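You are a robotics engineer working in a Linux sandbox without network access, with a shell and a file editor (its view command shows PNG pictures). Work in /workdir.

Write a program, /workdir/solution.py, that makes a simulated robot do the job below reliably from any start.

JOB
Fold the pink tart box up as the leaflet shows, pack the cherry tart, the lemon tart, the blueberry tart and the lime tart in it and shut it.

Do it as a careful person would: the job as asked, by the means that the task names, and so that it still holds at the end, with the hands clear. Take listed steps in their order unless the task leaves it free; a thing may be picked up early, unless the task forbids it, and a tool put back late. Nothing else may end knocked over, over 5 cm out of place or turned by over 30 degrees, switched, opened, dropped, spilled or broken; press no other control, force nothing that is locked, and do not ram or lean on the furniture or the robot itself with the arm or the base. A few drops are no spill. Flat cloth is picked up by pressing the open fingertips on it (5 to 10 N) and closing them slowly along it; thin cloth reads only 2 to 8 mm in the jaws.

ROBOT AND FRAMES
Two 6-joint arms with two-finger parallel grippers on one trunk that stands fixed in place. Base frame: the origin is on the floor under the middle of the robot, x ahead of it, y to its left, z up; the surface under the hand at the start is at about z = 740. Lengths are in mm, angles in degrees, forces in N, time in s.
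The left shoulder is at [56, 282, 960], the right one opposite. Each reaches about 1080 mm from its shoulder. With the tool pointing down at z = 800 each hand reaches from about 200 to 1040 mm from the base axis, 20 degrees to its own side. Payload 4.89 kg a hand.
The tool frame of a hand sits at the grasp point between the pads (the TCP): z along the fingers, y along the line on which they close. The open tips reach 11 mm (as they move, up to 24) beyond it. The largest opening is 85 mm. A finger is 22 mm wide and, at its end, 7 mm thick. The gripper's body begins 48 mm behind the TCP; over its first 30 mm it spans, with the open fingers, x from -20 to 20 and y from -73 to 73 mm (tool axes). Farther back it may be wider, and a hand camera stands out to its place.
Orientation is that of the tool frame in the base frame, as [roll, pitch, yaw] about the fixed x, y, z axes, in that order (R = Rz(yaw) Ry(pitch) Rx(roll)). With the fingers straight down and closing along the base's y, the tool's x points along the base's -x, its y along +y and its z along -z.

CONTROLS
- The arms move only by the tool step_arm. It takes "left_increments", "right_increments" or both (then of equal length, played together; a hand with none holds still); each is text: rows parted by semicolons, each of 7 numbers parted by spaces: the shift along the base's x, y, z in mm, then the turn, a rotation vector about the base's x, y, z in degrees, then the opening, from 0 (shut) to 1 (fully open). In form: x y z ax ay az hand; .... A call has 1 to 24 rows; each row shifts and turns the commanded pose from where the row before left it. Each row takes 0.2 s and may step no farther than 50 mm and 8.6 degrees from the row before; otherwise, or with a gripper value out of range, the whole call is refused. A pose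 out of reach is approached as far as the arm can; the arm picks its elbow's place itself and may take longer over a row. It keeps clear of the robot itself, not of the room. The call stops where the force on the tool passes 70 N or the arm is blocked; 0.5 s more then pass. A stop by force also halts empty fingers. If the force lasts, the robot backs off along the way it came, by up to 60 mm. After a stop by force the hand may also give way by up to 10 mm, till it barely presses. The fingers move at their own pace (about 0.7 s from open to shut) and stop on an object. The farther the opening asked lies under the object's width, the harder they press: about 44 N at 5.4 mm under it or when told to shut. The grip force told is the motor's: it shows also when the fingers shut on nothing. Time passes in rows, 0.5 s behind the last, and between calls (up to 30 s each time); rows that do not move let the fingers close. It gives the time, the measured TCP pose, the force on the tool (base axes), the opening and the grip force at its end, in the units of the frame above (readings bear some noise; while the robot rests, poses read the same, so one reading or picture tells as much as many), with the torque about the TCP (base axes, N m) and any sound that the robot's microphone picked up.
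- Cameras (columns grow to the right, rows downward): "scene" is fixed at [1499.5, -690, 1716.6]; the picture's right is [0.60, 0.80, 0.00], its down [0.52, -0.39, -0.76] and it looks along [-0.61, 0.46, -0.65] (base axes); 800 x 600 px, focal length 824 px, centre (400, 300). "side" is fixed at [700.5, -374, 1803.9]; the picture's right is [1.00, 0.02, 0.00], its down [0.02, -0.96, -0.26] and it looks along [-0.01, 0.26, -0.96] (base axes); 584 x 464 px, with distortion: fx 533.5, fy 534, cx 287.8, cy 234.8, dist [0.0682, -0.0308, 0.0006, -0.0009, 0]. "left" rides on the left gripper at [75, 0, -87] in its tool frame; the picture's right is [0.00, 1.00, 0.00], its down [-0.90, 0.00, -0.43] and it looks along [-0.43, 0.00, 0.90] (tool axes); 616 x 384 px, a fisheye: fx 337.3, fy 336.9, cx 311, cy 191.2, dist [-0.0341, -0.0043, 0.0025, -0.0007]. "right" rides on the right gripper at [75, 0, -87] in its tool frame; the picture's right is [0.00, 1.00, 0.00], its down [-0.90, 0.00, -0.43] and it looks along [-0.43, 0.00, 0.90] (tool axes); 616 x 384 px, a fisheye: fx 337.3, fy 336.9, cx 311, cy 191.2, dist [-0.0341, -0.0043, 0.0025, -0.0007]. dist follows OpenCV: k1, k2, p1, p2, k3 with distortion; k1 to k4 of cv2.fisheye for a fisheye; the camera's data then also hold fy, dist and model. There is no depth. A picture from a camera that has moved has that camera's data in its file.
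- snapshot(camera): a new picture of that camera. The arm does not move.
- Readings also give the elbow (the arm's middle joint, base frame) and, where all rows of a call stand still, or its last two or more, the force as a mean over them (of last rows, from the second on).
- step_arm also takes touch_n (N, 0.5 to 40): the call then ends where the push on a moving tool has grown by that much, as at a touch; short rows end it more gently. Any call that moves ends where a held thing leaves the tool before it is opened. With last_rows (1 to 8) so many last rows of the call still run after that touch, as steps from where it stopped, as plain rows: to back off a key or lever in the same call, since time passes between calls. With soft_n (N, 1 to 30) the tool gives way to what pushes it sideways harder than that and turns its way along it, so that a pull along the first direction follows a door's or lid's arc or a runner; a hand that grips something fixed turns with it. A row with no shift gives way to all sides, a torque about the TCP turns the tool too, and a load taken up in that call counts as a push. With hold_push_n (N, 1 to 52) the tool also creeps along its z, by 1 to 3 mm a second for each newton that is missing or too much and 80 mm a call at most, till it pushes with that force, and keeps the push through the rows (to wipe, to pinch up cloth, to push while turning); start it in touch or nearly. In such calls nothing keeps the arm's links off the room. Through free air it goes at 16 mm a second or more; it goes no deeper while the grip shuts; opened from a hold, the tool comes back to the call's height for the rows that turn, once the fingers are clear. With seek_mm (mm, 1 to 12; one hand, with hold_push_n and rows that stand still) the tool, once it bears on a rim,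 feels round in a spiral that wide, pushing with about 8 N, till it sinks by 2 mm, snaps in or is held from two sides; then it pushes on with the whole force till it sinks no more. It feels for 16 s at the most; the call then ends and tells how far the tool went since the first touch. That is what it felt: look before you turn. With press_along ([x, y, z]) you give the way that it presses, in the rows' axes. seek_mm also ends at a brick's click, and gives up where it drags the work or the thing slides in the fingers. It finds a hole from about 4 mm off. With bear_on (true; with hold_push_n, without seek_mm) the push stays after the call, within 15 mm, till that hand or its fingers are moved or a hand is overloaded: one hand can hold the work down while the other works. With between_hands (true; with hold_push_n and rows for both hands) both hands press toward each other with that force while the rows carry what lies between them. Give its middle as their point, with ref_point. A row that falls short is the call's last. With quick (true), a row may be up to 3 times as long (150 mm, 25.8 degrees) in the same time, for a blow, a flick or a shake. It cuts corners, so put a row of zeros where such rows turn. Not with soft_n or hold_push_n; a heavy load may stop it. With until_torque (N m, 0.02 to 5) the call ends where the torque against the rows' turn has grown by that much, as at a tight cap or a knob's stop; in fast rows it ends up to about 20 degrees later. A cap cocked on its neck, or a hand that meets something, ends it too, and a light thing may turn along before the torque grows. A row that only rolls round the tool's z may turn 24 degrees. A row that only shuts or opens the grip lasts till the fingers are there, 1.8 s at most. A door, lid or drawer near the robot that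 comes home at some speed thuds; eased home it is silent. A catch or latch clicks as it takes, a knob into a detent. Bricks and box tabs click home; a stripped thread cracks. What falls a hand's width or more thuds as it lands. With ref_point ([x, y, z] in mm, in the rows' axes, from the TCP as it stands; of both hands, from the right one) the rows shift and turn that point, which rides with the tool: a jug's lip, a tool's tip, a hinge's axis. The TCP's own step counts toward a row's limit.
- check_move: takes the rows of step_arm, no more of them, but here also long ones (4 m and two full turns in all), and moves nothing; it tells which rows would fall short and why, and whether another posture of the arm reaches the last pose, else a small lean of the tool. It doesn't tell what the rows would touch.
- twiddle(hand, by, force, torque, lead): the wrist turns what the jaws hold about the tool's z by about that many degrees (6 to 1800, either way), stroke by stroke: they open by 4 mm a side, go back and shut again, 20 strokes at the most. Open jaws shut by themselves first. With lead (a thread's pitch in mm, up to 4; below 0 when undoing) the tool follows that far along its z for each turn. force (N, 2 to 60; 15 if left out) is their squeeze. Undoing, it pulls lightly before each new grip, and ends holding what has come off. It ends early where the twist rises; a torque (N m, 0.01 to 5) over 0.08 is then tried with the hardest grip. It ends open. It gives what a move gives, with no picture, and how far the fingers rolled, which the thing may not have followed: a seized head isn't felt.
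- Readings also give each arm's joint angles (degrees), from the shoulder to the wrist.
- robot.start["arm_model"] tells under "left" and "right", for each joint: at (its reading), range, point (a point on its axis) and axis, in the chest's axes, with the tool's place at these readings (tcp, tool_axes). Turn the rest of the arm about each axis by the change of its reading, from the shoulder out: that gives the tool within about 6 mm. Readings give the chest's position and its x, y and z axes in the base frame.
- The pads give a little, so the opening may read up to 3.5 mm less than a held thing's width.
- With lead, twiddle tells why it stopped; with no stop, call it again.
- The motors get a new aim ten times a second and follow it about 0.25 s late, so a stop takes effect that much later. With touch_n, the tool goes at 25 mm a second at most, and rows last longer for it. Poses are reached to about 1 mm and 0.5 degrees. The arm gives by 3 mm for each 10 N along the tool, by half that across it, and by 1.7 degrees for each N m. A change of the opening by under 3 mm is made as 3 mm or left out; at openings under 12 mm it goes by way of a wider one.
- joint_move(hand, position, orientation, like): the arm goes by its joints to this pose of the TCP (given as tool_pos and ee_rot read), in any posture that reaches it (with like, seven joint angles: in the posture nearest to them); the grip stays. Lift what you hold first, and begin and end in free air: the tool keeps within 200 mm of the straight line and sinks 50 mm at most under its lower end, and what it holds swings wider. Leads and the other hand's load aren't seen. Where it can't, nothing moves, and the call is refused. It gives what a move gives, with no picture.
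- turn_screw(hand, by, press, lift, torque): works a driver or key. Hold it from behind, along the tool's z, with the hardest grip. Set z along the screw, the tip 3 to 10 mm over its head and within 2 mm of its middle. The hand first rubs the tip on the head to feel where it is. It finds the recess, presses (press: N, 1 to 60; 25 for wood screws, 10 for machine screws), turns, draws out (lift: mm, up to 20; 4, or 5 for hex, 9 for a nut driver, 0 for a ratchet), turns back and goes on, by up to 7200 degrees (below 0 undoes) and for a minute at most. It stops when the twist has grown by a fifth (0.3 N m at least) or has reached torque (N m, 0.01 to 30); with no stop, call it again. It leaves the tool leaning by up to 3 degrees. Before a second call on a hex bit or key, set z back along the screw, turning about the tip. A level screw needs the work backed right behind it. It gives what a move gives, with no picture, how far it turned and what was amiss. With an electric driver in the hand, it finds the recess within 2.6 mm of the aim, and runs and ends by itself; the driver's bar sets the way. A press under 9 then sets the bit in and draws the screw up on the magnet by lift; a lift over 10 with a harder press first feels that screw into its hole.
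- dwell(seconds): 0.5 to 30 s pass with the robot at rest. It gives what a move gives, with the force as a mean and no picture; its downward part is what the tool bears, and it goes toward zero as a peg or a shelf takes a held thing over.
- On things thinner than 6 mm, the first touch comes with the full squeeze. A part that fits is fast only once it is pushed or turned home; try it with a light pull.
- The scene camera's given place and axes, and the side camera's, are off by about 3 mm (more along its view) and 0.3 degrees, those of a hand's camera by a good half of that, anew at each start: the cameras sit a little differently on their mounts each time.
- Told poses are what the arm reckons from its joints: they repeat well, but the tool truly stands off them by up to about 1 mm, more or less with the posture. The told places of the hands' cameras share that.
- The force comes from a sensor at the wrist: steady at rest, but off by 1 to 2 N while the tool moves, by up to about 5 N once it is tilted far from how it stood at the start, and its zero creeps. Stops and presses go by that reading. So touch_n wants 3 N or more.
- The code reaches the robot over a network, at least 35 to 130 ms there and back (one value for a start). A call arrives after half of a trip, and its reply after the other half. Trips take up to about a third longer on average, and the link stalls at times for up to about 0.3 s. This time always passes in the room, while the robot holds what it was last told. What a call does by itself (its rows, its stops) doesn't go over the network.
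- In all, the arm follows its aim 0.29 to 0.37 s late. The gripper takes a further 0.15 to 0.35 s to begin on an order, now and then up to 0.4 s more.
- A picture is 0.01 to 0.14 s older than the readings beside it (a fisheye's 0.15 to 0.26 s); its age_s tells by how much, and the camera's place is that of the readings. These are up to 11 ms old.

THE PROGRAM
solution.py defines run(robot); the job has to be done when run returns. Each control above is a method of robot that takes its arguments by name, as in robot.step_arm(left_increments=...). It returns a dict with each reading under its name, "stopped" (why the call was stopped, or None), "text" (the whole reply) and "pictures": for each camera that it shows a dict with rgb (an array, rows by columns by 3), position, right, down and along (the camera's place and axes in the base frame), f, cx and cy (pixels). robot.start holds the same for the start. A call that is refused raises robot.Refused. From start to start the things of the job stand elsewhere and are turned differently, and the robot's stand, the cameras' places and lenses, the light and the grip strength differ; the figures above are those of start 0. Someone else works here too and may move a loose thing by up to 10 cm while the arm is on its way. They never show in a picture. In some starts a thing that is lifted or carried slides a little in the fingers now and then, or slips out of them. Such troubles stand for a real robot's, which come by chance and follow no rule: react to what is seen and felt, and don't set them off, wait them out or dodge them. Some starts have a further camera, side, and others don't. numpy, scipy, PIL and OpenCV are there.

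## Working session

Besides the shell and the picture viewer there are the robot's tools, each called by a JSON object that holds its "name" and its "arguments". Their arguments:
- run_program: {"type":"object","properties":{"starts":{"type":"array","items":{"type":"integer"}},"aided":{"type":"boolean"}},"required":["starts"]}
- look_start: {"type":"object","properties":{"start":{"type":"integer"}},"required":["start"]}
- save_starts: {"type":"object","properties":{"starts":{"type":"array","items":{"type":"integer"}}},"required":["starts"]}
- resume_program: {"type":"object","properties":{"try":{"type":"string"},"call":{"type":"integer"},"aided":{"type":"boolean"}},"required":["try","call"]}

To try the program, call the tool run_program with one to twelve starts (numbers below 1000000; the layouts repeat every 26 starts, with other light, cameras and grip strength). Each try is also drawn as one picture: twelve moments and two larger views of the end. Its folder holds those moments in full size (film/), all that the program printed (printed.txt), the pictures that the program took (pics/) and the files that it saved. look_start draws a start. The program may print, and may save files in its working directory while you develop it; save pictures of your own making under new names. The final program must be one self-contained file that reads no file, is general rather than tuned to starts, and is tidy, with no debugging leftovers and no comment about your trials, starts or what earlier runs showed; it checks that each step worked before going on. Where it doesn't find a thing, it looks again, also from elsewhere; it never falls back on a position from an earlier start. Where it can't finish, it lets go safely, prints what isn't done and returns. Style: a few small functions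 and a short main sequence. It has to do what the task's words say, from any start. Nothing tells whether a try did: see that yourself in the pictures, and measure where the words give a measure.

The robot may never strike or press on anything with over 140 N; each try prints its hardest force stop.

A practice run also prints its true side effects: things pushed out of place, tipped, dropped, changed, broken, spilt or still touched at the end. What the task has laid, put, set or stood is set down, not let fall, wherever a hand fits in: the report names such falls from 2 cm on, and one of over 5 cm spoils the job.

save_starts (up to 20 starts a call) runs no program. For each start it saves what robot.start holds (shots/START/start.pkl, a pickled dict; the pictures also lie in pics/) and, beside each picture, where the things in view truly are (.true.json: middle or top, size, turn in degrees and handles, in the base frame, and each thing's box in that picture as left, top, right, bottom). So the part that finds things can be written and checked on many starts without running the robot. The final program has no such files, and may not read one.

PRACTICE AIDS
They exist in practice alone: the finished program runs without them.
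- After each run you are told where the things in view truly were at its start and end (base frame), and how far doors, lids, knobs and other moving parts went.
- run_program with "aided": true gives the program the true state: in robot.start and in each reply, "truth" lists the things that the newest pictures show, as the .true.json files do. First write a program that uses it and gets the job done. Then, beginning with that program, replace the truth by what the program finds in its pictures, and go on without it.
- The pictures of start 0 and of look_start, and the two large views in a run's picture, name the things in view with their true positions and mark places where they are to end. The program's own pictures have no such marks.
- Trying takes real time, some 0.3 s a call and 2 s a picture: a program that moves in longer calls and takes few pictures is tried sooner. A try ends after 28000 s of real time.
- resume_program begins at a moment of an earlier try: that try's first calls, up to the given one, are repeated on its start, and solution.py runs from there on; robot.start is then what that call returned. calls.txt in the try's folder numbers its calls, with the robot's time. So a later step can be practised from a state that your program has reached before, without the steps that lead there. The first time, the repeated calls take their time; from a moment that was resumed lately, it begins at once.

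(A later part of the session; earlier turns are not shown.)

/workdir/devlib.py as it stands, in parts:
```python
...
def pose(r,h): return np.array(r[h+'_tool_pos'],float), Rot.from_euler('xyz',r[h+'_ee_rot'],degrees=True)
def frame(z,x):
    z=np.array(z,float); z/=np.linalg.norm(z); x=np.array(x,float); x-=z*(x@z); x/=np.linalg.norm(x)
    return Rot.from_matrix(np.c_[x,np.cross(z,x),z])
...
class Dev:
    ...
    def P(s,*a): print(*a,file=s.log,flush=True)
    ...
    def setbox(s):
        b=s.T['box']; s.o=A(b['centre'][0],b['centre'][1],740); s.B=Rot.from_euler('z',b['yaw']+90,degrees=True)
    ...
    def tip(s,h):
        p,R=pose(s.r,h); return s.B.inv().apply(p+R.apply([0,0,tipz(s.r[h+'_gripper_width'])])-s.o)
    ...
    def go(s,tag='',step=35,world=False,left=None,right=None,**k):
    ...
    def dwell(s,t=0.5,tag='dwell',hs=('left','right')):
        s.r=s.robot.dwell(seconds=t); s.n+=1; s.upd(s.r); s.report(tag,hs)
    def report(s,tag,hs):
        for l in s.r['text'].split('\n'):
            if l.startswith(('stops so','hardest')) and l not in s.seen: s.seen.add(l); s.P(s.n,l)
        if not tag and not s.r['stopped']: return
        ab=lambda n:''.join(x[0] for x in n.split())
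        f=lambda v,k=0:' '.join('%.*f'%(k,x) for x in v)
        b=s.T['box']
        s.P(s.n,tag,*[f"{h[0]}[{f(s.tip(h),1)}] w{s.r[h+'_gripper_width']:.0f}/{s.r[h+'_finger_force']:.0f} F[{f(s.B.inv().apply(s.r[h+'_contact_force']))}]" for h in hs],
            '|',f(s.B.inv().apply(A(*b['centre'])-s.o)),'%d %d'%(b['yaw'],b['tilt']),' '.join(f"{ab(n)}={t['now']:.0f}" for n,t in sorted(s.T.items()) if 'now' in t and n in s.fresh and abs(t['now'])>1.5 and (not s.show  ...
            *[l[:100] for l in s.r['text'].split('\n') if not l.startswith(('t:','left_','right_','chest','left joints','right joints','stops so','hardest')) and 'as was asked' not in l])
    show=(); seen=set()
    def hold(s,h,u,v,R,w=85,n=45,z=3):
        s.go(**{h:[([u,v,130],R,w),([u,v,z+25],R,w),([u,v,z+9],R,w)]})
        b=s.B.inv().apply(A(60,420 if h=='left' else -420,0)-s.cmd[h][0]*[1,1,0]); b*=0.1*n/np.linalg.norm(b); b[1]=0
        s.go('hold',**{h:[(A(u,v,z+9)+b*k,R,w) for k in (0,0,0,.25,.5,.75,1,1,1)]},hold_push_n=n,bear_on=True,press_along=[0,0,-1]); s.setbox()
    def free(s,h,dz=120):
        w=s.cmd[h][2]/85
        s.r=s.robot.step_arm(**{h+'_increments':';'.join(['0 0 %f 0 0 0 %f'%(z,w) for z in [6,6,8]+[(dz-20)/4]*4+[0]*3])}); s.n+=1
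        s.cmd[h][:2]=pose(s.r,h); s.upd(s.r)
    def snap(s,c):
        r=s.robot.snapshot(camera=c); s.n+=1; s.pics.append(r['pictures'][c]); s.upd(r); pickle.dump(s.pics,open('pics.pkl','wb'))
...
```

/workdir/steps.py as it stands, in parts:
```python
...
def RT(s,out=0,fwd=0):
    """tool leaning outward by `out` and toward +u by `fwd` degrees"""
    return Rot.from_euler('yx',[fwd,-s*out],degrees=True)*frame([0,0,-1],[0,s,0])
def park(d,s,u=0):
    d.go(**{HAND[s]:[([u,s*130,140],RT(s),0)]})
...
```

{"name": "resume_program", "arguments": {"try": "020_start13", "call": 69, "aided": true}}

```text
start 13: the program ran to its end; ended at 218 s after 28 calls; force stops 0; side effects: tart box is still touched; picture: runs/023_start13/film.png
truly, at the start (base frame, mm): pink tart box middle [590.0, -87.0, 741.0], turned -91.0 degrees; cherry tart middle [318.0, -133.0, 750.0], turned -30.0 degrees; pink tart box inside top [592.0, -87.0, 743.0], turned -91.0 degrees; lemon tart middle [339.0, 32.0, 750.0], turned -57.0 degrees; blueberry tart middle [1019.0, -149.0, 750.0], turned -27.0 degrees; lime tart middle [1024.0, 45.0, 750.0], turned -154.0 degrees; box leaflet middle [700.0, 241.0, 873.0], turned -3.0 degrees; pink tart box left side middle [592.0, 20.0, 741.0], turned to -0.0 degrees (shut 90.0, open 0.0); pink tart box left back ear middle [704.0, 18.0, 741.0], turned to 0.0 degrees (shut 90.0, open 0.0); pink tart box left front ear middle [480.0, 22.0, 741.0], turned to -0.0 degrees (shut 90.0, open 0.0); pink tart box right side middle [588.0, -194.0, 741.0], turned to -0.0 degrees (shut 90.0, open 0.0); pink tart box right front ear middle [476.0, -192.0, 741.0], turned to -0.0 degrees (shut 90.0, open 0.0); pink tart box right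 back ear middle [700.0, -196.0, 741.0], turned to 0.0 degrees (shut 90.0, open 0.0); pink tart box front wall middle [478.0, -85.0, 741.0], turned to -0.0 degrees (shut 90.0, open 0.0); pink tart box left lid wing middle [815.0, 5.0, 741.0], turned to 0.0 degrees (shut 90.0, open 0.0); pink tart box back wall middle [702.0, -89.0, 741.0], turned to -0.0 degrees (shut 90.0, open 0.0)
truly, at the end (base frame, mm): pink tart box middle [590.0, -140.0, 741.0], turned -91.0 degrees; cherry tart middle [318.0, -133.0, 750.0], turned -30.0 degrees; pink tart box inside top [592.0, -140.0, 743.0], turned -91.0 degrees; lemon tart middle [339.0, 32.0, 750.0], turned -57.0 degrees; blueberry tart middle [1019.0, -149.0, 750.0], turned -27.0 degrees; lime tart middle [1024.0, 45.0, 750.0], turned -154.0 degrees; pink tart box left side middle [591.0, -52.0, 766.0], turned to 74.3 degrees (shut 90.0, open 0.0); pink tart box left back ear middle [681.0, -80.0, 774.0], turned to 76.2 degrees (shut 90.0, open 0.0); pink tart box back wall middle [702.0, -142.0, 742.0], turned to 0.0 degrees (shut 90.0, open 0.0); pink tart box inner wall middle [496.0, -139.0, 803.0], turned to 34.5 degrees (shut 90.0, open 0.0); pink tart box right front ear middle [499.0, -199.0, 774.0], turned to 76.5 degrees (shut 90.0, open 0.0); pink tart box wall top middle [474.0, -138.0, 786.0], turned to 57.3 degrees (shut 90.0, open 0.0); pink tart box right back ear middle [679.0, -203.0, 773.0], turned to 76.3 degrees (shut 90.0, open 0.0); pink tart box left front ear middle [501.0, -78.0, 774.0], turned to 77.3 degrees (shut 90.0, open 0.0); pink tart box front wall middle [488.0, -139.0, 762.0], turned to 52.9 degrees (shut 90.0, open 0.0); pink tart box right side middle [589.0, -228.0, 766.0],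 turned to 74.8 degrees (shut 90.0, open 0.0)
truly, parts that move: pink tart box left side turns from 90 (shut) to 0 (open) degrees: -0 at the start, -0 to 90.2 on the way, 74.3 at the end; pink tart box left back ear turns from 90 (shut) to 0 (open) degrees: 0 at the start, 0 to 76.3 on the way, 76.2 at the end; pink tart box left front ear turns from 90 (shut) to 0 (open) degrees: -0 at the start, -0 to 112.2 on the way, 77.3 at the end; pink tart box right side turns from 90 (shut) to 0 (open) degrees: -0 at the start, -0 to 92 on the way, 74.8 at the end; pink tart box right front ear turns from 90 (shut) to 0 (open) degrees: -0 at the start, -0 to 111.9 on the way, 76.5 at the end; pink tart box right back ear turns from 90 (shut) to 0 (open) degrees: 0 at the start, 0 to 76.4 on the way, 76.3 at the end; pink tart box front wall turns from 90 (shut) to 0 (open) degrees: -0 at the start, -0 to 93.2 on the way, 52.9 at the end; pink tart box left lid wing turns from 90 (shut) to 0 (open) degrees: 0 at the start, 0 to 0 on the way, 0 at the end
```

```bash
cd /workdir && ./L | cut -c1-190
```

```text
/workdir/runs/023_start13
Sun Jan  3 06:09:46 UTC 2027
71 press r[-67.6 -2.3 66.3] w0/17 F[-6 -2 14] | 0 0 1 -90 0 fw=93 iw=5 lfe=109 ls=73 rfe=109 rs=73 wt=48
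74 nl l[59.9 91.6 39.9] w0/11 F[0 2 -0] | 1 -3 1 -91 0 fw=90 iw=11 lfe=91 ls=88 rfe=108 rs=78 wt=58
77 nr l[60.5 -98.3 40.2] w0/11 F[-1 -3 3] | 1 0 1 -90 0 fw=90 iw=10 lfe=91 ls=88 rfe=90 rs=92 wt=59
80 hold l[34.7 44.6 2.8] w34/10 F[-5 4 46] | 1 0 1 -90 0 fw=90 iw=10 lfe=91 ls=87 rfe=90 rs=88 wt=59
81 roll r[-65.2 -2.4 57.9] w0/17 F[-2 -1 5] | 0 0 1 -90 0 fw=90 iw=11 lfe=92 ls=88 rfe=90 rs=88 wt=71
82 roll r[-62.2 -2.2 52.9] w0/17 F[-3 -0 6] | 0 0 1 -90 0 fw=90 iw=12 lfe=92 ls=89 rfe=90 rs=89 wt=83
83 roll r[-59.8 -2.1 48.4] w0/17 F[-2 -0 6] | 0 0 1 -90 0 fw=90 iw=13 lfe=92 ls=90 rfe=90 rs=89 wt=92
84 roll r[-58.6 -2.1 44.5] w0/17 F[-2 -0 9] | 0 0 1 -90 0 fw=90 iw=16 lfe=91 ls=90 rfe=90 rs=90 wt=98
85 roll r[-56.8 -2.0 38.3] w0/17 F[0 -0 9] | 0 0 1 -90 0 fw=90 iw=29 lfe=90 ls=90 rfe=90 rs=90 wt=98
86 roll r[-56.0 -2.7 32.5] w0/17 F[3 -2 5] | 0 0 1 -90 0 fw=90 iw=38 lfe=90 ls=90 rfe=90 rs=90 wt=98
87 roll r[-57.6 -2.6 29.4] w0/17 F[3 -2 7] | 0 0 1 -90 0 fw=90 iw=46 lfe=90 ls=90 rfe=90 rs=90 wt=98
88 roll r[-59.7 -2.5 25.9] w0/18 F[3 -1 6] | 0 0 1 -90 0 fw=90 iw=54 lfe=90 ls=90 rfe=90 rs=90 wt=98
89 roll r[-61.4 -2.7 24.8] w0/17 F[5 -2 9] | 0 0 1 -90 0 fw=90 iw=60 lfe=90 ls=90 rfe=90 rs=90 wt=98
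90 roll r[-62.4 -2.6 24.9] w0/18 F[11 -1 9] | 0 0 1 -90 0 fw=89 iw=62 lfe=90 ls=90 rfe=90 rs=90 wt=97
91 roll r[-62.6 -2.6 24.9] w0/17 F[18 -0 10] | 0 0 1 -90 0 fw=89 iw=62 lfe=90 ls=90 rfe=90 rs=90 wt=97
92 roll r[-63.1 -2.5 24.9] w0/17 F[24 -1 10] | -1 -1 1 -90 0 fw=89 iw=62 lfe=90 ls=90 rfe=90 rs=90 wt=97
93 roll r[-65.5 -2.2 25.1] w0/17 F[27 2 9] | -3 -1 1 -91 0 fw=89 iw=63 lfe=90 ls=90 rfe=90 rs=90 wt=97
94 rel r[-55.0 -39.4 118.9] w0/17 F[-0 -0 0] | -3 -1 1 -91 0 fw=53 iw=34 lfe=77 ls=74 rfe=77 rs=75 wt=57
97 dwell l[32.2 42.9 2.9] w33/10 F[-6 2 46] r[-55.2 -39.2 118.6] w0/17 F[0 -1 -0] | -3 -1 1 -91 0 fw=53 iw=34 lfe=77 ls=74 rfe=76 rs=75 wt=57
```

```bash
cd /workdir
cp exp.py exp_nudge.py
cat > exp.py <<'E'
def run(robot):
    d=Dev(robot); d.n=77; s=-1; h='right'; v=-3; z=0
    d.show=('fw','wt','iw')
    d.snap('right')
    d.hold('left',35,45,RT(1,10),w=0,n=50)
    d.go('roll',right=[([u,v,zz],RT(s,0,l),0) for u,zz,l in ((-66,57,0),(-63,52,0),(-61,47,0),(-60,42,0),(-59,36,0),(-59,31,0),(-60,27,0),(-60,22,0),(-58,15,0),(-56,8,0))],step=4)
    for u in range(-59,-90,-3):
        if d.go('push',right=[([u,v,8],RT(s,0,5),0)]*3,step=4): break
    d.go('rel',right=[([-55,v,25],RT(s,0,5),0),([-55,-40,120],RT(s),0)]); d.snap(h); d.snap('scene'); d.dwell()
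E
cat devlib.py steps.py exp.py > solution.py
```

```text
(no output)
```

{"name": "resume_program", "arguments": {"try": "023_start13", "call": 78, "aided": true}}

```text
start 13: the program ran to its end; ended at 219 s after 19 calls; force stops 0; side effects: tart box is still touched; picture: runs/024_start13/film.png
truly, at the start (base frame, mm): pink tart box middle [590.0, -87.0, 741.0], turned -91.0 degrees; cherry tart middle [318.0, -133.0, 750.0], turned -30.0 degrees; pink tart box inside top [592.0, -87.0, 743.0], turned -91.0 degrees; lemon tart middle [339.0, 32.0, 750.0], turned -57.0 degrees; blueberry tart middle [1019.0, -149.0, 750.0], turned -27.0 degrees; lime tart middle [1024.0, 45.0, 750.0], turned -154.0 degrees; box leaflet middle [700.0, 241.0, 873.0], turned -3.0 degrees; pink tart box left side middle [592.0, 20.0, 741.0], turned to -0.0 degrees (shut 90.0, open 0.0); pink tart box left back ear middle [704.0, 18.0, 741.0], turned to 0.0 degrees (shut 90.0, open 0.0); pink tart box left front ear middle [480.0, 22.0, 741.0], turned to -0.0 degrees (shut 90.0, open 0.0); pink tart box right side middle [588.0, -194.0, 741.0], turned to -0.0 degrees (shut 90.0, open 0.0); pink tart box right front ear middle [476.0, -192.0, 741.0], turned to -0.0 degrees (shut 90.0, open 0.0); pink tart box right back ear middle [700.0, -196.0, 741.0], turned to 0.0 degrees (shut 90.0, open 0.0); pink tart box front wall middle [478.0, -85.0, 741.0], turned to -0.0 degrees (shut 90.0, open 0.0); pink tart box left lid wing middle [815.0, 5.0, 741.0], turned to 0.0 degrees (shut 90.0, open 0.0); pink tart box back wall middle [702.0, -89.0, 741.0], turned to -0.0 degrees (shut 90.0, open 0.0)
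truly, at the end (base frame, mm): pink tart box middle [583.0, -141.0, 741.0], turned -94.0 degrees; cherry tart middle [318.0, -133.0, 750.0], turned -30.0 degrees; pink tart box inside top [585.0, -142.0, 743.0], turned -94.0 degrees; lemon tart middle [339.0, 32.0, 750.0], turned -57.0 degrees; blueberry tart middle [1019.0, -149.0, 750.0], turned -27.0 degrees; lime tart middle [1024.0, 45.0, 750.0], turned -154.0 degrees; pink tart box left side middle [588.0, -60.0, 767.0], turned to 89.1 degrees (shut 90.0, open 0.0); pink tart box left back ear middle [677.0, -93.0, 767.0], turned to 76.2 degrees (shut 90.0, open 0.0); pink tart box back wall middle [695.0, -149.0, 741.0], turned to 0.0 degrees (shut 90.0, open 0.0); pink tart box wall top middle [500.0, -136.0, 794.0], turned to 69.9 degrees (shut 90.0, open 0.0); pink tart box right back ear middle [670.0, -201.0, 767.0], turned to 76.3 degrees (shut 90.0, open 0.0); pink tart box left front ear middle [503.0, -84.0, 767.0], turned to 89.6 degrees (shut 90.0, open 0.0); pink tart box right front ear middle [497.0, -189.0, 767.0], turned to 89.6 degrees (shut 90.0, open 0.0); pink tart box inner wall middle [505.0, -136.0, 770.0], turned to 106.5 degrees (shut 90.0, open 0.0); pink tart box front wall middle [497.0, -136.0, 767.0], turned to 89.6 degrees (shut 90.0, open 0.0); pink tart box right side middle [578.0, -223.0, 767.0], turned to 89.1 degrees (shut 90.0, open 0.0)
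truly, parts that move: pink tart box left side turns from 90 (shut) to 0 (open) degrees: -0 at the start, -0 to 90.1 on the way, 89.1 at the end; pink tart box left back ear turns from 90 (shut) to 0 (open) degrees: 0 at the start, 0 to 76.3 on the way, 76.2 at the end; pink tart box left front ear turns from 90 (shut) to 0 (open) degrees: -0 at the start, -0 to 112.2 on the way, 89.6 at the end; pink tart box right side turns from 90 (shut) to 0 (open) degrees: -0 at the start, -0 to 92 on the way, 89.1 at the end; pink tart box right front ear turns from 90 (shut) to 0 (open) degrees: -0 at the start, -0 to 111.9 on the way, 89.6 at the end; pink tart box right back ear turns from 90 (shut) to 0 (open) degrees: 0 at the start, 0 to 76.4 on the way, 76.3 at the end; pink tart box front wall turns from 90 (shut) to 0 (open) degrees: -0 at the start, -0 to 93.2 on the way, 89.6 at the end; pink tart box left lid wing turns from 90 (shut) to 0 (open) degrees: 0 at the start, 0 to 0 on the way, 0 at the end
```

```bash
cd /workdir && ./L | cut -c1-190
```

```text
/workdir/runs/024_start13
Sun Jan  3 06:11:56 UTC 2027
80 hold l[34.4 44.5 2.9] w0/11 F[-5 6 49] | 0 0 1 -90 0 fw=90 iw=10 wt=59
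81 roll r[-54.3 -3.1 11.2] w0/17 F[6 -1 9] | 0 0 1 -90 0 fw=89 iw=62 wt=97
82 push r[-55.4 -2.8 10.1] w0/17 F[12 1 4] | 0 0 1 -90 0 fw=89 iw=63 wt=96
83 push r[-55.7 -2.8 10.1] w0/17 F[18 0 3] | 0 0 1 -90 0 fw=89 iw=64 wt=96
84 push r[-56.9 -2.9 10.5] w0/16 F[23 2 2] | -1 0 1 -90 0 fw=89 iw=66 wt=95
85 push r[-60.2 -2.9 10.6] w0/17 F[22 2 4] | -2 -1 1 -91 0 fw=89 iw=79 wt=86
86 push r[-62.5 -2.8 10.8] w0/17 F[24 3 3] | -2 -1 1 -91 0 fw=89 iw=89 wt=79
87 push r[-64.7 -2.8 11.0] w0/17 F[26 1 4] | -3 -1 1 -91 0 fw=89 iw=95 wt=75
88 push r[-66.5 -2.8 11.1] w0/17 F[31 2 4] | -4 -1 1 -91 0 fw=89 iw=97 wt=74
89 push r[-68.8 -2.1 11.4] w0/16 F[33 4 4] | -6 -2 1 -92 0 fw=89 iw=99 wt=73
90 push r[-71.3 -2.0 12.1] w0/17 F[36 5 4] | -8 -2 1 -93 0 fw=89 iw=101 wt=72
91 push r[-73.2 -2.0 12.6] w0/17 F[39 5 5] | -9 -3 1 -93 0 fw=89 iw=103 wt=71
92 push r[-75.7 -1.9 13.2] w0/17 F[40 4 5] | -11 -3 1 -94 0 fw=90 iw=106 wt=70
93 rel r[-56.5 -40.2 119.1] w0/17 F[-1 -0 0] | -10 -3 1 -94 0 fw=90 iw=106 wt=70
96 dwell l[28.4 39.7 3.2] w0/11 F[-17 -4 49] r[-57.1 -40.3 119.4] w0/17 F[-0 -0 0] | -10 -2 1 -94 0 fw=90 iw=106 wt=70
```

```bash
cd /workdir && cat > exp.py <<'E'
def run(robot):
    d=Dev(robot); d.n=87; s=-1; h='right'; v=-3; z=0
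    d.show=('fw','wt','iw')
    d.snap('right'); d.setbox()
    R=RT(s)
    d.go('rel',right=[([-45,v,14],R,0),([-50,v,75],R,0),([-78,v,75],R,45),([-78,v,75],R,45),([-78,v,75],R,45)])
    d.free('left'); d.setbox()
    d.go('down',right=[([-76,v,9],R,45)],step=12)
    for w in (30,24,20,16,12,8,4,0):
        d.go('pinch%d'%w,right=[([-88.3+max(w,10)/2,v,9],R,w)]*4)
    d.go('open',right=[([-83,v,9],R,30)]*4+[([-83,v,70],R,30)]+[([-83,v,70],R,0)]*3)
    for z in (56,52,48,44): d.go('top',right=[([-81,v,z],R,0)]*3,step=5)
    d.go('up',right=[([-55,-40,140],R,0)]); d.snap(h); d.snap('scene'); d.dwell()
E
cat devlib.py steps.py exp.py > solution.py
```

```text
(no output)
```

{"name": "resume_program", "arguments": {"try": "024_start13", "call": 87, "aided": true}}

```text
start 13: the program ran to its end; ended at 242 s after 21 calls; force stops 0; side effects: tart box inner is still touched; picture: runs/025_start13/film.png
truly, at the start (base frame, mm): pink tart box middle [590.0, -87.0, 741.0], turned -91.0 degrees; cherry tart middle [318.0, -133.0, 750.0], turned -30.0 degrees; pink tart box inside top [592.0, -87.0, 743.0], turned -91.0 degrees; lemon tart middle [339.0, 32.0, 750.0], turned -57.0 degrees; blueberry tart middle [1019.0, -149.0, 750.0], turned -27.0 degrees; lime tart middle [1024.0, 45.0, 750.0], turned -154.0 degrees; box leaflet middle [700.0, 241.0, 873.0], turned -3.0 degrees; pink tart box left side middle [592.0, 20.0, 741.0], turned to -0.0 degrees (shut 90.0, open 0.0); pink tart box left back ear middle [704.0, 18.0, 741.0], turned to 0.0 degrees (shut 90.0, open 0.0); pink tart box left front ear middle [480.0, 22.0, 741.0], turned to -0.0 degrees (shut 90.0, open 0.0); pink tart box right side middle [588.0, -194.0, 741.0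], turned to -0.0 degrees (shut 90.0, open 0.0); pink tart box right front ear middle [476.0, -192.0, 741.0], turned to -0.0 degrees (shut 90.0, open 0.0); pink tart box right back ear middle [700.0, -196.0, 741.0], turned to 0.0 degrees (shut 90.0, open 0.0); pink tart box front wall middle [478.0, -85.0, 741.0], turned to -0.0 degrees (shut 90.0, open 0.0); pink tart box left lid wing middle [815.0, 5.0, 741.0], turned to 0.0 degrees (shut 90.0, open 0.0); pink tart box back wall middle [702.0, -89.0, 741.0], turned to -0.0 degrees (shut 90.0, open 0.0)
truly, at the end (base frame, mm): pink tart box middle [656.0, -175.0, 797.0], turned -90.0 degrees; cherry tart middle [318.0, -133.0, 750.0], turned -30.0 degrees; pink tart box inside top [658.0, -175.0, 798.0], turned -90.0 degrees; lemon tart middle [339.0, 32.0, 750.0], turned -57.0 degrees; blueberry tart middle [1020.0, -150.0, 750.0], turned -26.0 degrees; lime tart middle [1024.0, 45.0, 750.0], turned -154.0 degrees; pink tart box inner wall middle [524.0, -175.0, 869.0], turned to 27.7 degrees (shut 90.0, open 0.0); pink tart box left front ear middle [575.0, -112.0, 848.0], turned to 76.4 degrees (shut 90.0, open 0.0); pink tart box left side middle [661.0, -85.0, 821.0], turned to 69.8 degrees (shut 90.0, open 0.0); pink tart box wall top middle [525.0, -175.0, 841.0], turned to 36.0 degrees (shut 90.0, open 0.0); pink tart box front wall middle [549.0, -175.0, 826.0], turned to 16.2 degrees (shut 90.0, open 0.0); pink tart box right front ear middle [573.0, -236.0, 846.0], turned to 75.0 degrees (shut 90.0, open 0.0); pink tart box left back ear middle [751.0, -111.0, 812.0], turned to 75.7 degrees (shut 90.0, open 0.0); pink tart box right side middle [661.0, -264.0, 821.0], turned to 74.7 degrees (shut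 90.0, open 0.0); pink tart box back wall middle [766.0, -176.0, 775.0], turned to 1.5 degrees (shut 90.0, open 0.0); pink tart box right back ear middle [751.0, -237.0, 810.0], turned to 75.8 degrees (shut 90.0, open 0.0)
truly, parts that move: pink tart box left side turns from 90 (shut) to 0 (open) degrees: -0 at the start, -0 to 90.1 on the way, 69.8 at the end; pink tart box left back ear turns from 90 (shut) to 0 (open) degrees: 0 at the start, 0 to 76.2 on the way, 75.7 at the end; pink tart box left front ear turns from 90 (shut) to 0 (open) degrees: -0 at the start, -0 to 91.5 on the way, 76.4 at the end; pink tart box right side turns from 90 (shut) to 0 (open) degrees: -0 at the start, -0 to 90 on the way, 74.7 at the end; pink tart box right front ear turns from 90 (shut) to 0 (open) degrees: -0 at the start, -0 to 90.1 on the way, 75 at the end; pink tart box right back ear turns from 90 (shut) to 0 (open) degrees: 0 at the start, 0 to 76.3 on the way, 75.8 at the end; pink tart box front wall turns from 90 (shut) to 0 (open) degrees: -0 at the start, -0 to 90.5 on the way, 16.2 at the end; pink tart box left lid wing turns from 90 (shut) to 0 (open) degrees: 0 at the start, 0 to 0 on the way, 0 at the end
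```

```bash
cd /workdir && ./L | cut -c1-190
```

```text
/workdir/runs/025_start13
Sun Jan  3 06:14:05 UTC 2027
89 rel r[-88.3 -3.8 71.3] w45/0 F[-0 -1 0] | 0 0 1 -91 0 fw=53 iw=45 wt=54
91 down r[-85.3 -3.6 5.1] w45/0 F[-1 -1 1] | 25 1 2 -91 0 fw=34 iw=47 wt=55
92 pinch30 r[-83.2 -3.0 8.4] w34/12 F[-2 -2 7] | 28 1 2 -90 0 fw=37 iw=35 wt=53
93 pinch24 r[-83.8 -3.2 9.2] w32/17 F[2 -0 8] | 28 1 2 -90 0 fw=38 iw=34 wt=52
94 pinch20 r[-85.7 -2.8 10.3] w30/18 F[3 -2 10] | 26 2 2 -90 0 fw=38 iw=32 wt=51
95 pinch16 r[-87.7 -3.0 10.8] w30/17 F[2 -2 11] | 25 1 2 -90 0 fw=38 iw=31 wt=52
96 pinch12 r[-89.5 -2.9 10.8] w30/17 F[3 -1 11] | 23 1 2 -90 0 fw=38 iw=30 wt=52
97 pinch8 r[-90.1 -2.8 10.9] w30/17 F[4 -2 11] | 23 1 2 -90 0 fw=38 iw=30 wt=52
98 pinch4 r[-90.2 -2.8 10.9] w30/17 F[4 -2 11] | 23 1 2 -90 0 fw=38 iw=30 wt=52
99 pinch0 r[-90.3 -2.8 10.9] w30/17 F[4 -2 11] | 22 1 2 -90 0 fw=38 iw=30 wt=52
100 open r[-92.6 -3.0 65.8] w3/16 F[0 -1 0] | 40 2 2 -90 0 fw=31 iw=26 wt=35
101 top r[-90.7 -3.0 52.3] w3/16 F[-0 -1 1] | 48 2 2 -90 0 fw=15 iw=34 wt=42
102 top r[-91.1 -3.0 48.5] w3/16 F[0 -0 1] | 49 2 2 -90 0 fw=11 iw=37 wt=44
103 top r[-91.0 -3.0 44.3] w3/17 F[-0 -1 1] | 50 2 2 -90 0 fw=6 iw=39 wt=46
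104 top r[-91.1 -2.8 40.4] w3/16 F[-0 -1 2] | 50 2 2 -90 0 fw=2 iw=41 wt=48
105 up r[-65.2 -40.8 136.4] w3/16 F[-1 -1 0] | 67 -35 57 -90 11 fw=16 iw=28 wt=36
108 dwell l[33.1 45.3 98.2] w0/17 F[0 -1 0] r[-65.2 -40.6 136.2] w3/16 F[-1 -1 0] | 67 -35 57 -90 11 fw=16 iw=28 wt=36
```

```bash
cd /workdir && cat > exp.py <<'E'
def run(robot):
    d=Dev(robot); d.n=96; s=-1; h='right'; v=-3; z=0
    d.show=('fw','wt','iw')
    d.snap('right'); d.setbox()
    R=RT(s)
    d.free('left'); park(d,1,40); d.setbox()
    d.go('',right=[([-81,v,70],R,0)])
    for z in (56,52,48,44,40): d.go('top',right=[([-77,v,z],R,0)]*3,step=5)
    d.go('rel',right=[([-78,v,75],R,0),([-78,v,75],R,45),([-78,v,75],R,45),([-78,v,75],R,45),([-80,v,9],R,45)],step=20)
    for w in (20,16,12,8,4,0):
        d.go('pinch%d'%w,right=[([-83,v,9],R,w)]*4)
    d.go('open',right=[([-83,v,9],R,30)]*4+[([-83,v,70],R,30)])
    d.go('up',right=[([-20,-10,90],frame([-.4,0,-1],[0,-1,0]),85)]); d.snap(h); d.snap('scene'); d.dwell()
E
cat devlib.py steps.py exp.py > solution.py
```

```text
(no output)
```

{"name": "resume_program", "arguments": {"try": "024_start13", "call": 96, "aided": true}}

```text
start 13: the program ran to its end; ended at 249 s after 21 calls; force stops 0; side effects: none; picture: runs/026_start13/film.png
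truly, at the start (base frame, mm): pink tart box middle [590.0, -87.0, 741.0], turned -91.0 degrees; cherry tart middle [318.0, -133.0, 750.0], turned -30.0 degrees; pink tart box inside top [592.0, -87.0, 743.0], turned -91.0 degrees; lemon tart middle [339.0, 32.0, 750.0], turned -57.0 degrees; blueberry tart middle [1019.0, -149.0, 750.0], turned -27.0 degrees; lime tart middle [1024.0, 45.0, 750.0], turned -154.0 degrees; box leaflet middle [700.0, 241.0, 873.0], turned -3.0 degrees; pink tart box left side middle [592.0, 20.0, 741.0], turned to -0.0 degrees (shut 90.0, open 0.0); pink tart box left back ear middle [704.0, 18.0, 741.0], turned to 0.0 degrees (shut 90.0, open 0.0); pink tart box left front ear middle [480.0, 22.0, 741.0], turned to -0.0 degrees (shut 90.0, open 0.0); pink tart box right side middle [588.0, -194.0, 741.0], turned to -0.0 degrees (shut 90.0, open 0.0); pink tart box right front ear middle [476.0, -192.0, 741.0], turned to -0.0 degrees (shut 90.0, open 0.0); pink tart box right back ear middle [700.0, -196.0, 741.0], turned to 0.0 degrees (shut 90.0, open 0.0); pink tart box front wall middle [478.0, -85.0, 741.0], turned to -0.0 degrees (shut 90.0, open 0.0); pink tart box left lid wing middle [815.0, 5.0, 741.0], turned to 0.0 degrees (shut 90.0, open 0.0); pink tart box back wall middle [702.0, -89.0, 741.0], turned to -0.0 degrees (shut 90.0, open 0.0)
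truly, at the end (base frame, mm): pink tart box middle [586.0, -139.0, 742.0], turned -94.0 degrees; cherry tart middle [318.0, -133.0, 750.0], turned -30.0 degrees; pink tart box inside top [588.0, -139.0, 743.0], turned -94.0 degrees; lemon tart middle [339.0, 32.0, 750.0], turned -57.0 degrees; blueberry tart middle [1019.0, -149.0, 750.0], turned -27.0 degrees; lime tart middle [1024.0, 45.0, 750.0], turned -154.0 degrees; pink tart box wall top middle [503.0, -133.0, 794.0], turned to 71.7 degrees (shut 90.0, open 0.0); pink tart box inner wall middle [507.0, -133.0, 769.0], turned to 107.1 degrees (shut 90.0, open 0.0); pink tart box front wall middle [500.0, -133.0, 767.0], turned to 89.9 degrees (shut 90.0, open 0.0); pink tart box right side middle [581.0, -221.0, 767.0], turned to 88.4 degrees (shut 90.0, open 0.0); pink tart box right front ear middle [500.0, -186.0, 768.0], turned to 89.6 degrees (shut 90.0, open 0.0); pink tart box left front ear middle [507.0, -80.0, 768.0], turned to 89.6 degrees (shut 90.0, open 0.0); pink tart box left side middle [592.0, -57.0, 767.0], turned to 88.4 degrees (shut 90.0, open 0.0); pink tart box right back ear middle [673.0, -199.0, 768.0], turned to 76.2 degrees (shut 90.0, open 0.0); pink tart box left back ear middle [680.0, -90.0, 768.0], turned to 76.0 degrees (shut 90.0, open 0.0); pink tart box back wall middle [699.0, -146.0, 742.0], turned to -0.0 degrees (shut 90.0, open 0.0)
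truly, parts that move: pink tart box left side turns from 90 (shut) to 0 (open) degrees: -0 at the start, -0 to 89.7 on the way, 88.4 at the end; pink tart box left back ear turns from 90 (shut) to 0 (open) degrees: 0 at the start, 0 to 76.2 on the way, 76 at the end; pink tart box left front ear turns from 90 (shut) to 0 (open) degrees: -0 at the start, -0 to 89.6 on the way, 89.6 at the end; pink tart box right side turns from 90 (shut) to 0 (open) degrees: -0 at the start, -0 to 89.7 on the way, 88.4 at the end; pink tart box right front ear turns from 90 (shut) to 0 (open) degrees: -0 at the start, -0 to 89.6 on the way, 89.6 at the end; pink tart box right back ear turns from 90 (shut) to 0 (open) degrees: 0 at the start, 0 to 76.3 on the way, 76.2 at the end; pink tart box front wall turns from 90 (shut) to 0 (open) degrees: -0 at the start, -0 to 90 on the way, 89.9 at the end; pink tart box left lid wing turns from 90 (shut) to 0 (open) degrees: 0 at the start, 0 to 0 on the way, 0 at the end
```

```bash
cd /workdir && ./L | cut -c1-190
```

```text
/workdir/runs/026_start13
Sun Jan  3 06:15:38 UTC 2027
101 top r[-76.9 -3.0 55.8] w0/17 F[-0 -1 1] | 0 0 2 -94 0 fw=90 iw=106 wt=70
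102 top r[-75.6 -2.5 53.9] w0/16 F[0 -0 5] | 0 0 2 -94 0 fw=90 iw=106 wt=70
103 top r[-75.5 -2.3 53.2] w0/17 F[-0 -3 12] | 0 0 2 -94 0 fw=90 iw=106 wt=70
104 top r[-76.0 -2.8 48.2] w0/18 F[-3 -3 14] | -7 -0 1 -94 0 fw=90 iw=106 wt=70
105 top r[-76.0 -2.8 48.2] w0/17 F[-3 -5 24] | -7 -0 1 -94 0 fw=90 iw=106 wt=70
106 rel r[-79.7 -2.7 8.8] w45/0 F[-0 -1 1] | -7 -0 2 -94 0 fw=90 iw=106 wt=70
107 pinch20 r[-83.0 -2.4 8.5] w20/0 F[0 -0 1] | -5 -0 2 -94 0 fw=90 iw=106 wt=70
108 pinch16 r[-83.0 -2.4 8.3] w16/0 F[-0 -0 1] | -3 -0 2 -94 0 fw=90 iw=106 wt=70
109 pinch12 r[-83.0 -2.4 8.3] w12/1 F[-0 -1 0] | -1 -0 2 -94 0 fw=90 iw=106 wt=70
110 pinch8 r[-82.1 -2.9 8.4] w9/4 F[0 -1 1] | 1 -1 2 -94 0 fw=90 iw=109 wt=71
111 pinch4 r[-82.0 -2.8 8.4] w9/21 F[-0 -1 1] | 1 -1 2 -94 0 fw=90 iw=109 wt=71
112 pinch0 r[-82.0 -2.8 8.4] w9/21 F[-0 -1 1] | 1 -1 2 -94 0 fw=90 iw=109 wt=71
113 open r[-82.4 -3.0 69.4] w30/0 F[0 -0 -0] | 0 -1 2 -94 0 fw=90 iw=107 wt=72
114 up r[-20.0 -9.6 89.0] w85/0 F[-1 -1 -1] | 0 -1 2 -94 0 fw=90 iw=107 wt=72
117 dwell l[37.5 126.0 140.2] w0/17 F[1 0 1] r[-20.3 -9.6 88.8] w85/0 F[-1 -0 -1] | 0 -1 2 -94 0 fw=90 iw=107 wt=72
```

```bash
cd /workdir && ls runs/026_start13/pics; python -c "
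from PIL import Image
import glob
f=sorted(glob.glob('runs/026_start13/pics/*right.png'))[-1]
Image.open(f).convert('RGB').resize((1232,768),Image.LANCZOS).save('pics/a.png')"; grep -il click runs/02[456]*/*.txt
```

```text
132_scene.json
132_scene.png
133_right.json
133_right.png
153_right.json
153_right.png
154_scene.json
154_scene.png
```

View /workdir/pics/a.png

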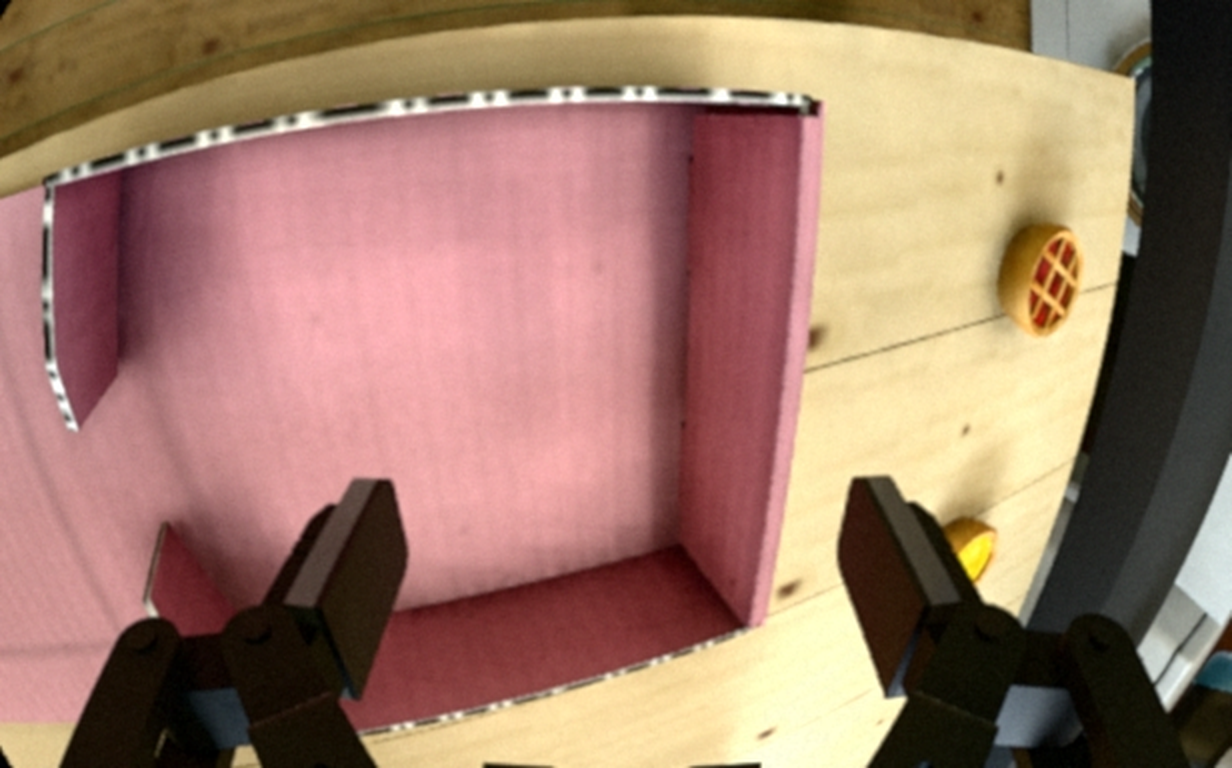

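```bash
cd /workdir && sed -i "s/ and 'as was asked' not in l\])/ and ('as was asked' not in l or 'click' in l)],*[(k,s.r[k]) for k in s.r if 'sound' in k or 'hear' in k])/" devlib.py && cat > exp.py <<'E'
def run(robot):
    d=Dev(robot); d.n=81; s=-1; h='right'; v=-3; z=0
    d.show=('fw','wt','iw','ls')
    d.snap('right'); d.setbox()
    for u in range(-59,-84,-3):
        if d.go('push',right=[([u,v,8],RT(s,8,18),0)]*3,step=4): break
    d.P(d.r['text']); d.P(list(d.r))
    R=RT(s)
    d.go('rel',right=[([-55,v,15],RT(s,0,12),0),([-60,v,75],R,0)]); d.setbox()
    d.go('',right=[([-82,v,70],R,0)])
    for z in (54,48,42,36): d.go('top',right=[([-83,v,z],R,0)]*3,step=5)
    d.go('up',right=[([-83,v,80],R,0)]); d.snap(h); d.dwell()
    for n in ('inner wall','wall top','front wall','box'): d.P(d.T[n])
E
cat devlib.py steps.py exp.py > solution.py
```

```text
(no output)
```

{"name": "resume_program", "arguments": {"try": "024_start13", "call": 81, "aided": true}}

```text
start 13: the program ran to its end; ended at 222 s after 19 calls; force stops 0; side effects: tart box is still touched; picture: runs/027_start13/film.png
truly, at the start (base frame, mm): pink tart box middle [590.0, -87.0, 741.0], turned -91.0 degrees; cherry tart middle [318.0, -133.0, 750.0], turned -30.0 degrees; pink tart box inside top [592.0, -87.0, 743.0], turned -91.0 degrees; lemon tart middle [339.0, 32.0, 750.0], turned -57.0 degrees; blueberry tart middle [1019.0, -149.0, 750.0], turned -27.0 degrees; lime tart middle [1024.0, 45.0, 750.0], turned -154.0 degrees; box leaflet middle [700.0, 241.0, 873.0], turned -3.0 degrees; pink tart box left side middle [592.0, 20.0, 741.0], turned to -0.0 degrees (shut 90.0, open 0.0); pink tart box left back ear middle [704.0, 18.0, 741.0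], turned to 0.0 degrees (shut 90.0, open 0.0); pink tart box left front ear middle [480.0, 22.0, 741.0], turned to -0.0 degrees (shut 90.0, open 0.0); pink tart box right side middle [588.0, -194.0, 741.0], turned to -0.0 degrees (shut 90.0, open 0.0); pink tart box right front ear middle [476.0, -192.0, 741.0], turned to -0.0 degrees (shut 90.0, open 0.0); pink tart box right back ear middle [700.0, -196.0, 741.0], turned to 0.0 degrees (shut 90.0, open 0.0); pink tart box front wall middle [478.0, -85.0, 741.0], turned to -0.0 degrees (shut 90.0, open 0.0); pink tart box left lid wing middle [815.0, 5.0, 741.0], turned to 0.0 degrees (shut 90.0, open 0.0); pink tart box back wall middle [702.0, -89.0, 741.0], turned to -0.0 degrees (shut 90.0, open 0.0)
truly, at the end (base frame, mm): pink tart box middle [589.0, -140.0, 741.0], turned -92.0 degrees; cherry tart middle [318.0, -133.0, 750.0], turned -30.0 degrees; pink tart box inside top [591.0, -140.0, 743.0], turned -92.0 degrees; lemon tart middle [339.0, 32.0, 750.0], turned -57.0 degrees; blueberry tart middle [1019.0, -149.0, 750.0], turned -27.0 degrees; lime tart middle [1024.0, 45.0, 750.0], turned -154.0 degrees; pink tart box left side middle [592.0, -58.0, 767.0], turned to 88.3 degrees (shut 90.0, open 0.0); pink tart box wall top middle [506.0, -137.0, 794.0], turned to 69.6 degrees (shut 90.0, open 0.0); pink tart box left back ear middle [681.0, -88.0, 768.0], turned to 76.2 degrees (shut 90.0, open 0.0); pink tart box inner wall middle [510.0, -137.0, 770.0], turned to 108.5 degrees (shut 90.0, open 0.0); pink tart box front wall middle [502.0, -137.0, 767.0], turned to 89.8 degrees (shut 90.0, open 0.0); pink tart box right front ear middle [504.0, -190.0, 768.0], turned to 89.6 degrees (shut 90.0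, open 0.0); pink tart box back wall middle [701.0, -144.0, 741.0], turned to 0.0 degrees (shut 90.0, open 0.0); pink tart box right back ear middle [677.0, -197.0, 768.0], turned to 76.3 degrees (shut 90.0, open 0.0); pink tart box right side middle [586.0, -222.0, 767.0], turned to 88.3 degrees (shut 90.0, open 0.0); pink tart box lid middle [808.0, -147.0, 742.0], turned to -0.0 degrees (shut 90.0, open 0.0)
truly, parts that move: pink tart box left side turns from 90 (shut) to 0 (open) degrees: -0 at the start, -0 to 90.1 on the way, 88.3 at the end; pink tart box left back ear turns from 90 (shut) to 0 (open) degrees: 0 at the start, 0 to 76.2 on the way, 76.2 at the end; pink tart box left front ear turns from 90 (shut) to 0 (open) degrees: -0 at the start, -0 to 91.5 on the way, 89.6 at the end; pink tart box right side turns from 90 (shut) to 0 (open) degrees: -0 at the start, -0 to 90 on the way, 88.3 at the end; pink tart box right front ear turns from 90 (shut) to 0 (open) degrees: -0 at the start, -0 to 90.5 on the way, 89.6 at the end; pink tart box right back ear turns from 90 (shut) to 0 (open) degrees: 0 at the start, 0 to 76.3 on the way, 76.3 at the end; pink tart box front wall turns from 90 (shut) to 0 (open) degrees: -0 at the start, -0 to 90.6 on the way, 89.8 at the end; pink tart box left lid wing turns from 90 (shut) to 0 (open) degrees: 0 at the start, 0 to 0 on the way, 0 at the end
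```

```bash
cd /workdir && ./L | cut -c1-330
```

```text
/workdir/runs/027_start13
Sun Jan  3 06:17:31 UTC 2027
83 push r[-56.9 -3.7 9.5] w0/17 F[5 -0 7] | 0 0 1 -90 0 fw=89 iw=62 ls=90 wt=97
84 push r[-57.4 -3.7 9.5] w0/17 F[11 0 6] | 0 0 1 -90 0 fw=89 iw=63 ls=90 wt=97
85 push r[-57.7 -3.6 9.6] w0/17 F[18 0 4] | 0 0 1 -90 0 fw=89 iw=64 ls=90 wt=96
86 push r[-59.5 -3.6 10.1] w0/17 F[22 1 3] | -1 0 1 -91 0 fw=89 iw=65 ls=90 wt=95
87 push r[-62.0 -3.2 10.6] w0/17 F[25 3 3] | -3 0 1 -91 0 fw=89 iw=68 ls=90 wt=93
88 push r[-64.6 -3.3 10.7] w0/17 F[23 2 5] | -4 -1 1 -92 0 fw=89 iw=78 ls=90 wt=86
89 push r[-67.1 -3.3 10.9] w0/17 F[23 2 4] | -4 -1 1 -92 0 fw=89 iw=88 ls=90 wt=80
90 push r[-70.1 -2.9 11.3] w0/17 F[24 2 4] | -4 -1 1 -92 0 fw=89 iw=99 ls=90 wt=73
91 push r[-73.5 -3.1 11.0] w0/16 F[24 3 3] | -5 -1 1 -92 0 fw=90 iw=108 ls=90 wt=70
t: 210.7
left_tool_pos: [624.6, -92.6, 766.7]
left_ee_rot: [179.5, 10.0, 90.0]
left_contact_force: [-12.2, 0.4, 51.3]
left_mean force: [-12.08, 0.51, 51.13]
left_still pressing with: 50
left_moment: [0.38, 0.24, 0.02]
left_gripper_width: 0.0
left_finger_force: 11.2
left_joint angles: [29.4, 48.4, 0.0, 80.7, 134.4, 81.5, -60.2]
left_elbow: [332.9, 257.9, 1241.9]
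right_tool_pos: [526.6, -145.4, 773.9]
right_ee_rot: [162.9, 8.2, -90.3]
right_contact_force: [23.8, 3.2, 3.3]
right_mean force: [25.59, 1.6, 2.98]
right_moment: [0.15, -0.17, -0.3]
right_gripper_width: 0.0
right_finger_force: 16.4
right_joint angles: [11.0, 31.1, 0.0, 107.6, 123.2, 79.0, -81.5]
right_elbow: [273.9, -371.0, 1324.0]
right joints allow a turn about the tool's z of: [250.0, -90.0]
chest position: [-0.8, 0.0, 960.0]
chest axes: [[1.0, 0.0, 0.0008], [0.0, 1.0, -0.0003], [-0.0008, 0.0003, 1.0]]
['stopped', 'text', 't', 'left_tool_pos', 'left_ee_rot', 'left_contact_force', 'left_mean force', 'left_still pressing with', 'left_moment', 'left_gripper_width', 'left_finger_force', 'left_joint angles', 'left_elbow', 'right_tool_pos', 'right_ee_rot', 'right_contact_force', 'right_mean force', 'right_moment', 'right_gripper_wid
92 rel r[-61.0 -3.3 74.1] w0/17 F[0 -0 0] | -4 -1 1 -92 0 fw=90 iw=109 ls=89 wt=70
94 top r[-83.7 -4.0 55.3] w0/17 F[-1 0 7] | 0 0 1 -92 0 fw=90 iw=109 ls=89 wt=70
95 top r[-83.4 -4.0 55.0] w0/17 F[-4 -1 22] | 0 0 1 -92 0 fw=90 iw=109 ls=88 wt=70
96 top r[-82.8 -3.6 55.1] w0/17 F[-7 -5 37] | 0 0 1 -92 0 fw=90 iw=109 ls=88 wt=69
97 top r[-82.7 -3.6 54.9] w0/14 F[-10 -6 52] | 0 0 1 -92 0 fw=91 iw=109 ls=88 wt=69
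98 up r[-83.7 -4.0 79.0] w0/17 F[-0 -1 -0] | 0 0 1 -92 0 fw=90 iw=108 ls=88 wt=70
100 dwell l[35.0 44.4 2.9] w0/11 F[-9 -0 50] r[-83.5 -3.9 79.1] w0/17 F[-0 -1 -0] | 0 0 1 -92 0 fw=90 iw=108 ls=88 wt=70
{'name': 'pink tart box inner wall', 'centre': [510.0, -137.0, 770.0], 'handles': [[510.0, -137.0, 753.0]], 'moves': 'turns', 'axis': [0.03, 1.0, 0.0], 'pivot': [509.0, -137.0, 795.0], 'now': 108.5, 'shut_open': [90.0, 0.0]}
{'name': 'pink tart box wall top', 'centre': [506.0, -137.0, 794.0], 'moves': 'turns', 'axis': [0.03, 1.0, 0.0], 'pivot': [502.0, -137.0, 793.0], 'now': 69.6, 'shut_open': [90.0, 0.0]}
{'name': 'pink tart box front wall', 'centre': [502.0, -137.0, 767.0], 'moves': 'turns', 'axis': [0.03, 1.0, 0.0], 'pivot': [503.0, -137.0, 742.0], 'now': 89.8, 'shut_open': [90.0, 0.0]}
{'name': 'pink tart box', 'centre': [589.0, -140.0, 741.0], 'size': [163.0, 173.0, 3.0], 'yaw': -92.0, 'tilt': 0, 'foot_top_z': [740.0, 743.0]}
```

```bash
cd /workdir && cat > exp.py <<'E'
def run(robot):
    d=Dev(robot); d.n=91; s=-1; h='right'; v=-3; z=0
    d.show=('fw','wt','iw','ls')
    d.snap('right'); d.setbox()
    t=d.tip(h); R=d.B.inv()*d.cmd[h][1]
    for k in range(1,6):
        if d.go('push',right=[(t-[2.5*k,0,0],R,0)]*3,step=4): break
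    R=RT(s)
    d.go('rel',right=[([-45,v,18],RT(s,0,12),0),([-50,v,75],R,0)]*1+[([-50,v,75],R,0)]*3); d.setbox(); d.cmd[h][:2]=pose(d.r,h)
    d.go('',right=[([-82,v,70],R,0)])
    for z in (54,50,46,40): d.go('top',right=[([-83,v,z],R,0)]*3,step=5)
    d.go('up',right=[([-83,v,80],R,0)]); d.snap(h); d.dwell()
    for n in ('inner wall','wall top'): d.P(d.T[n])
E
cat devlib.py steps.py exp.py > solution.py
```

```text
(no output)
```

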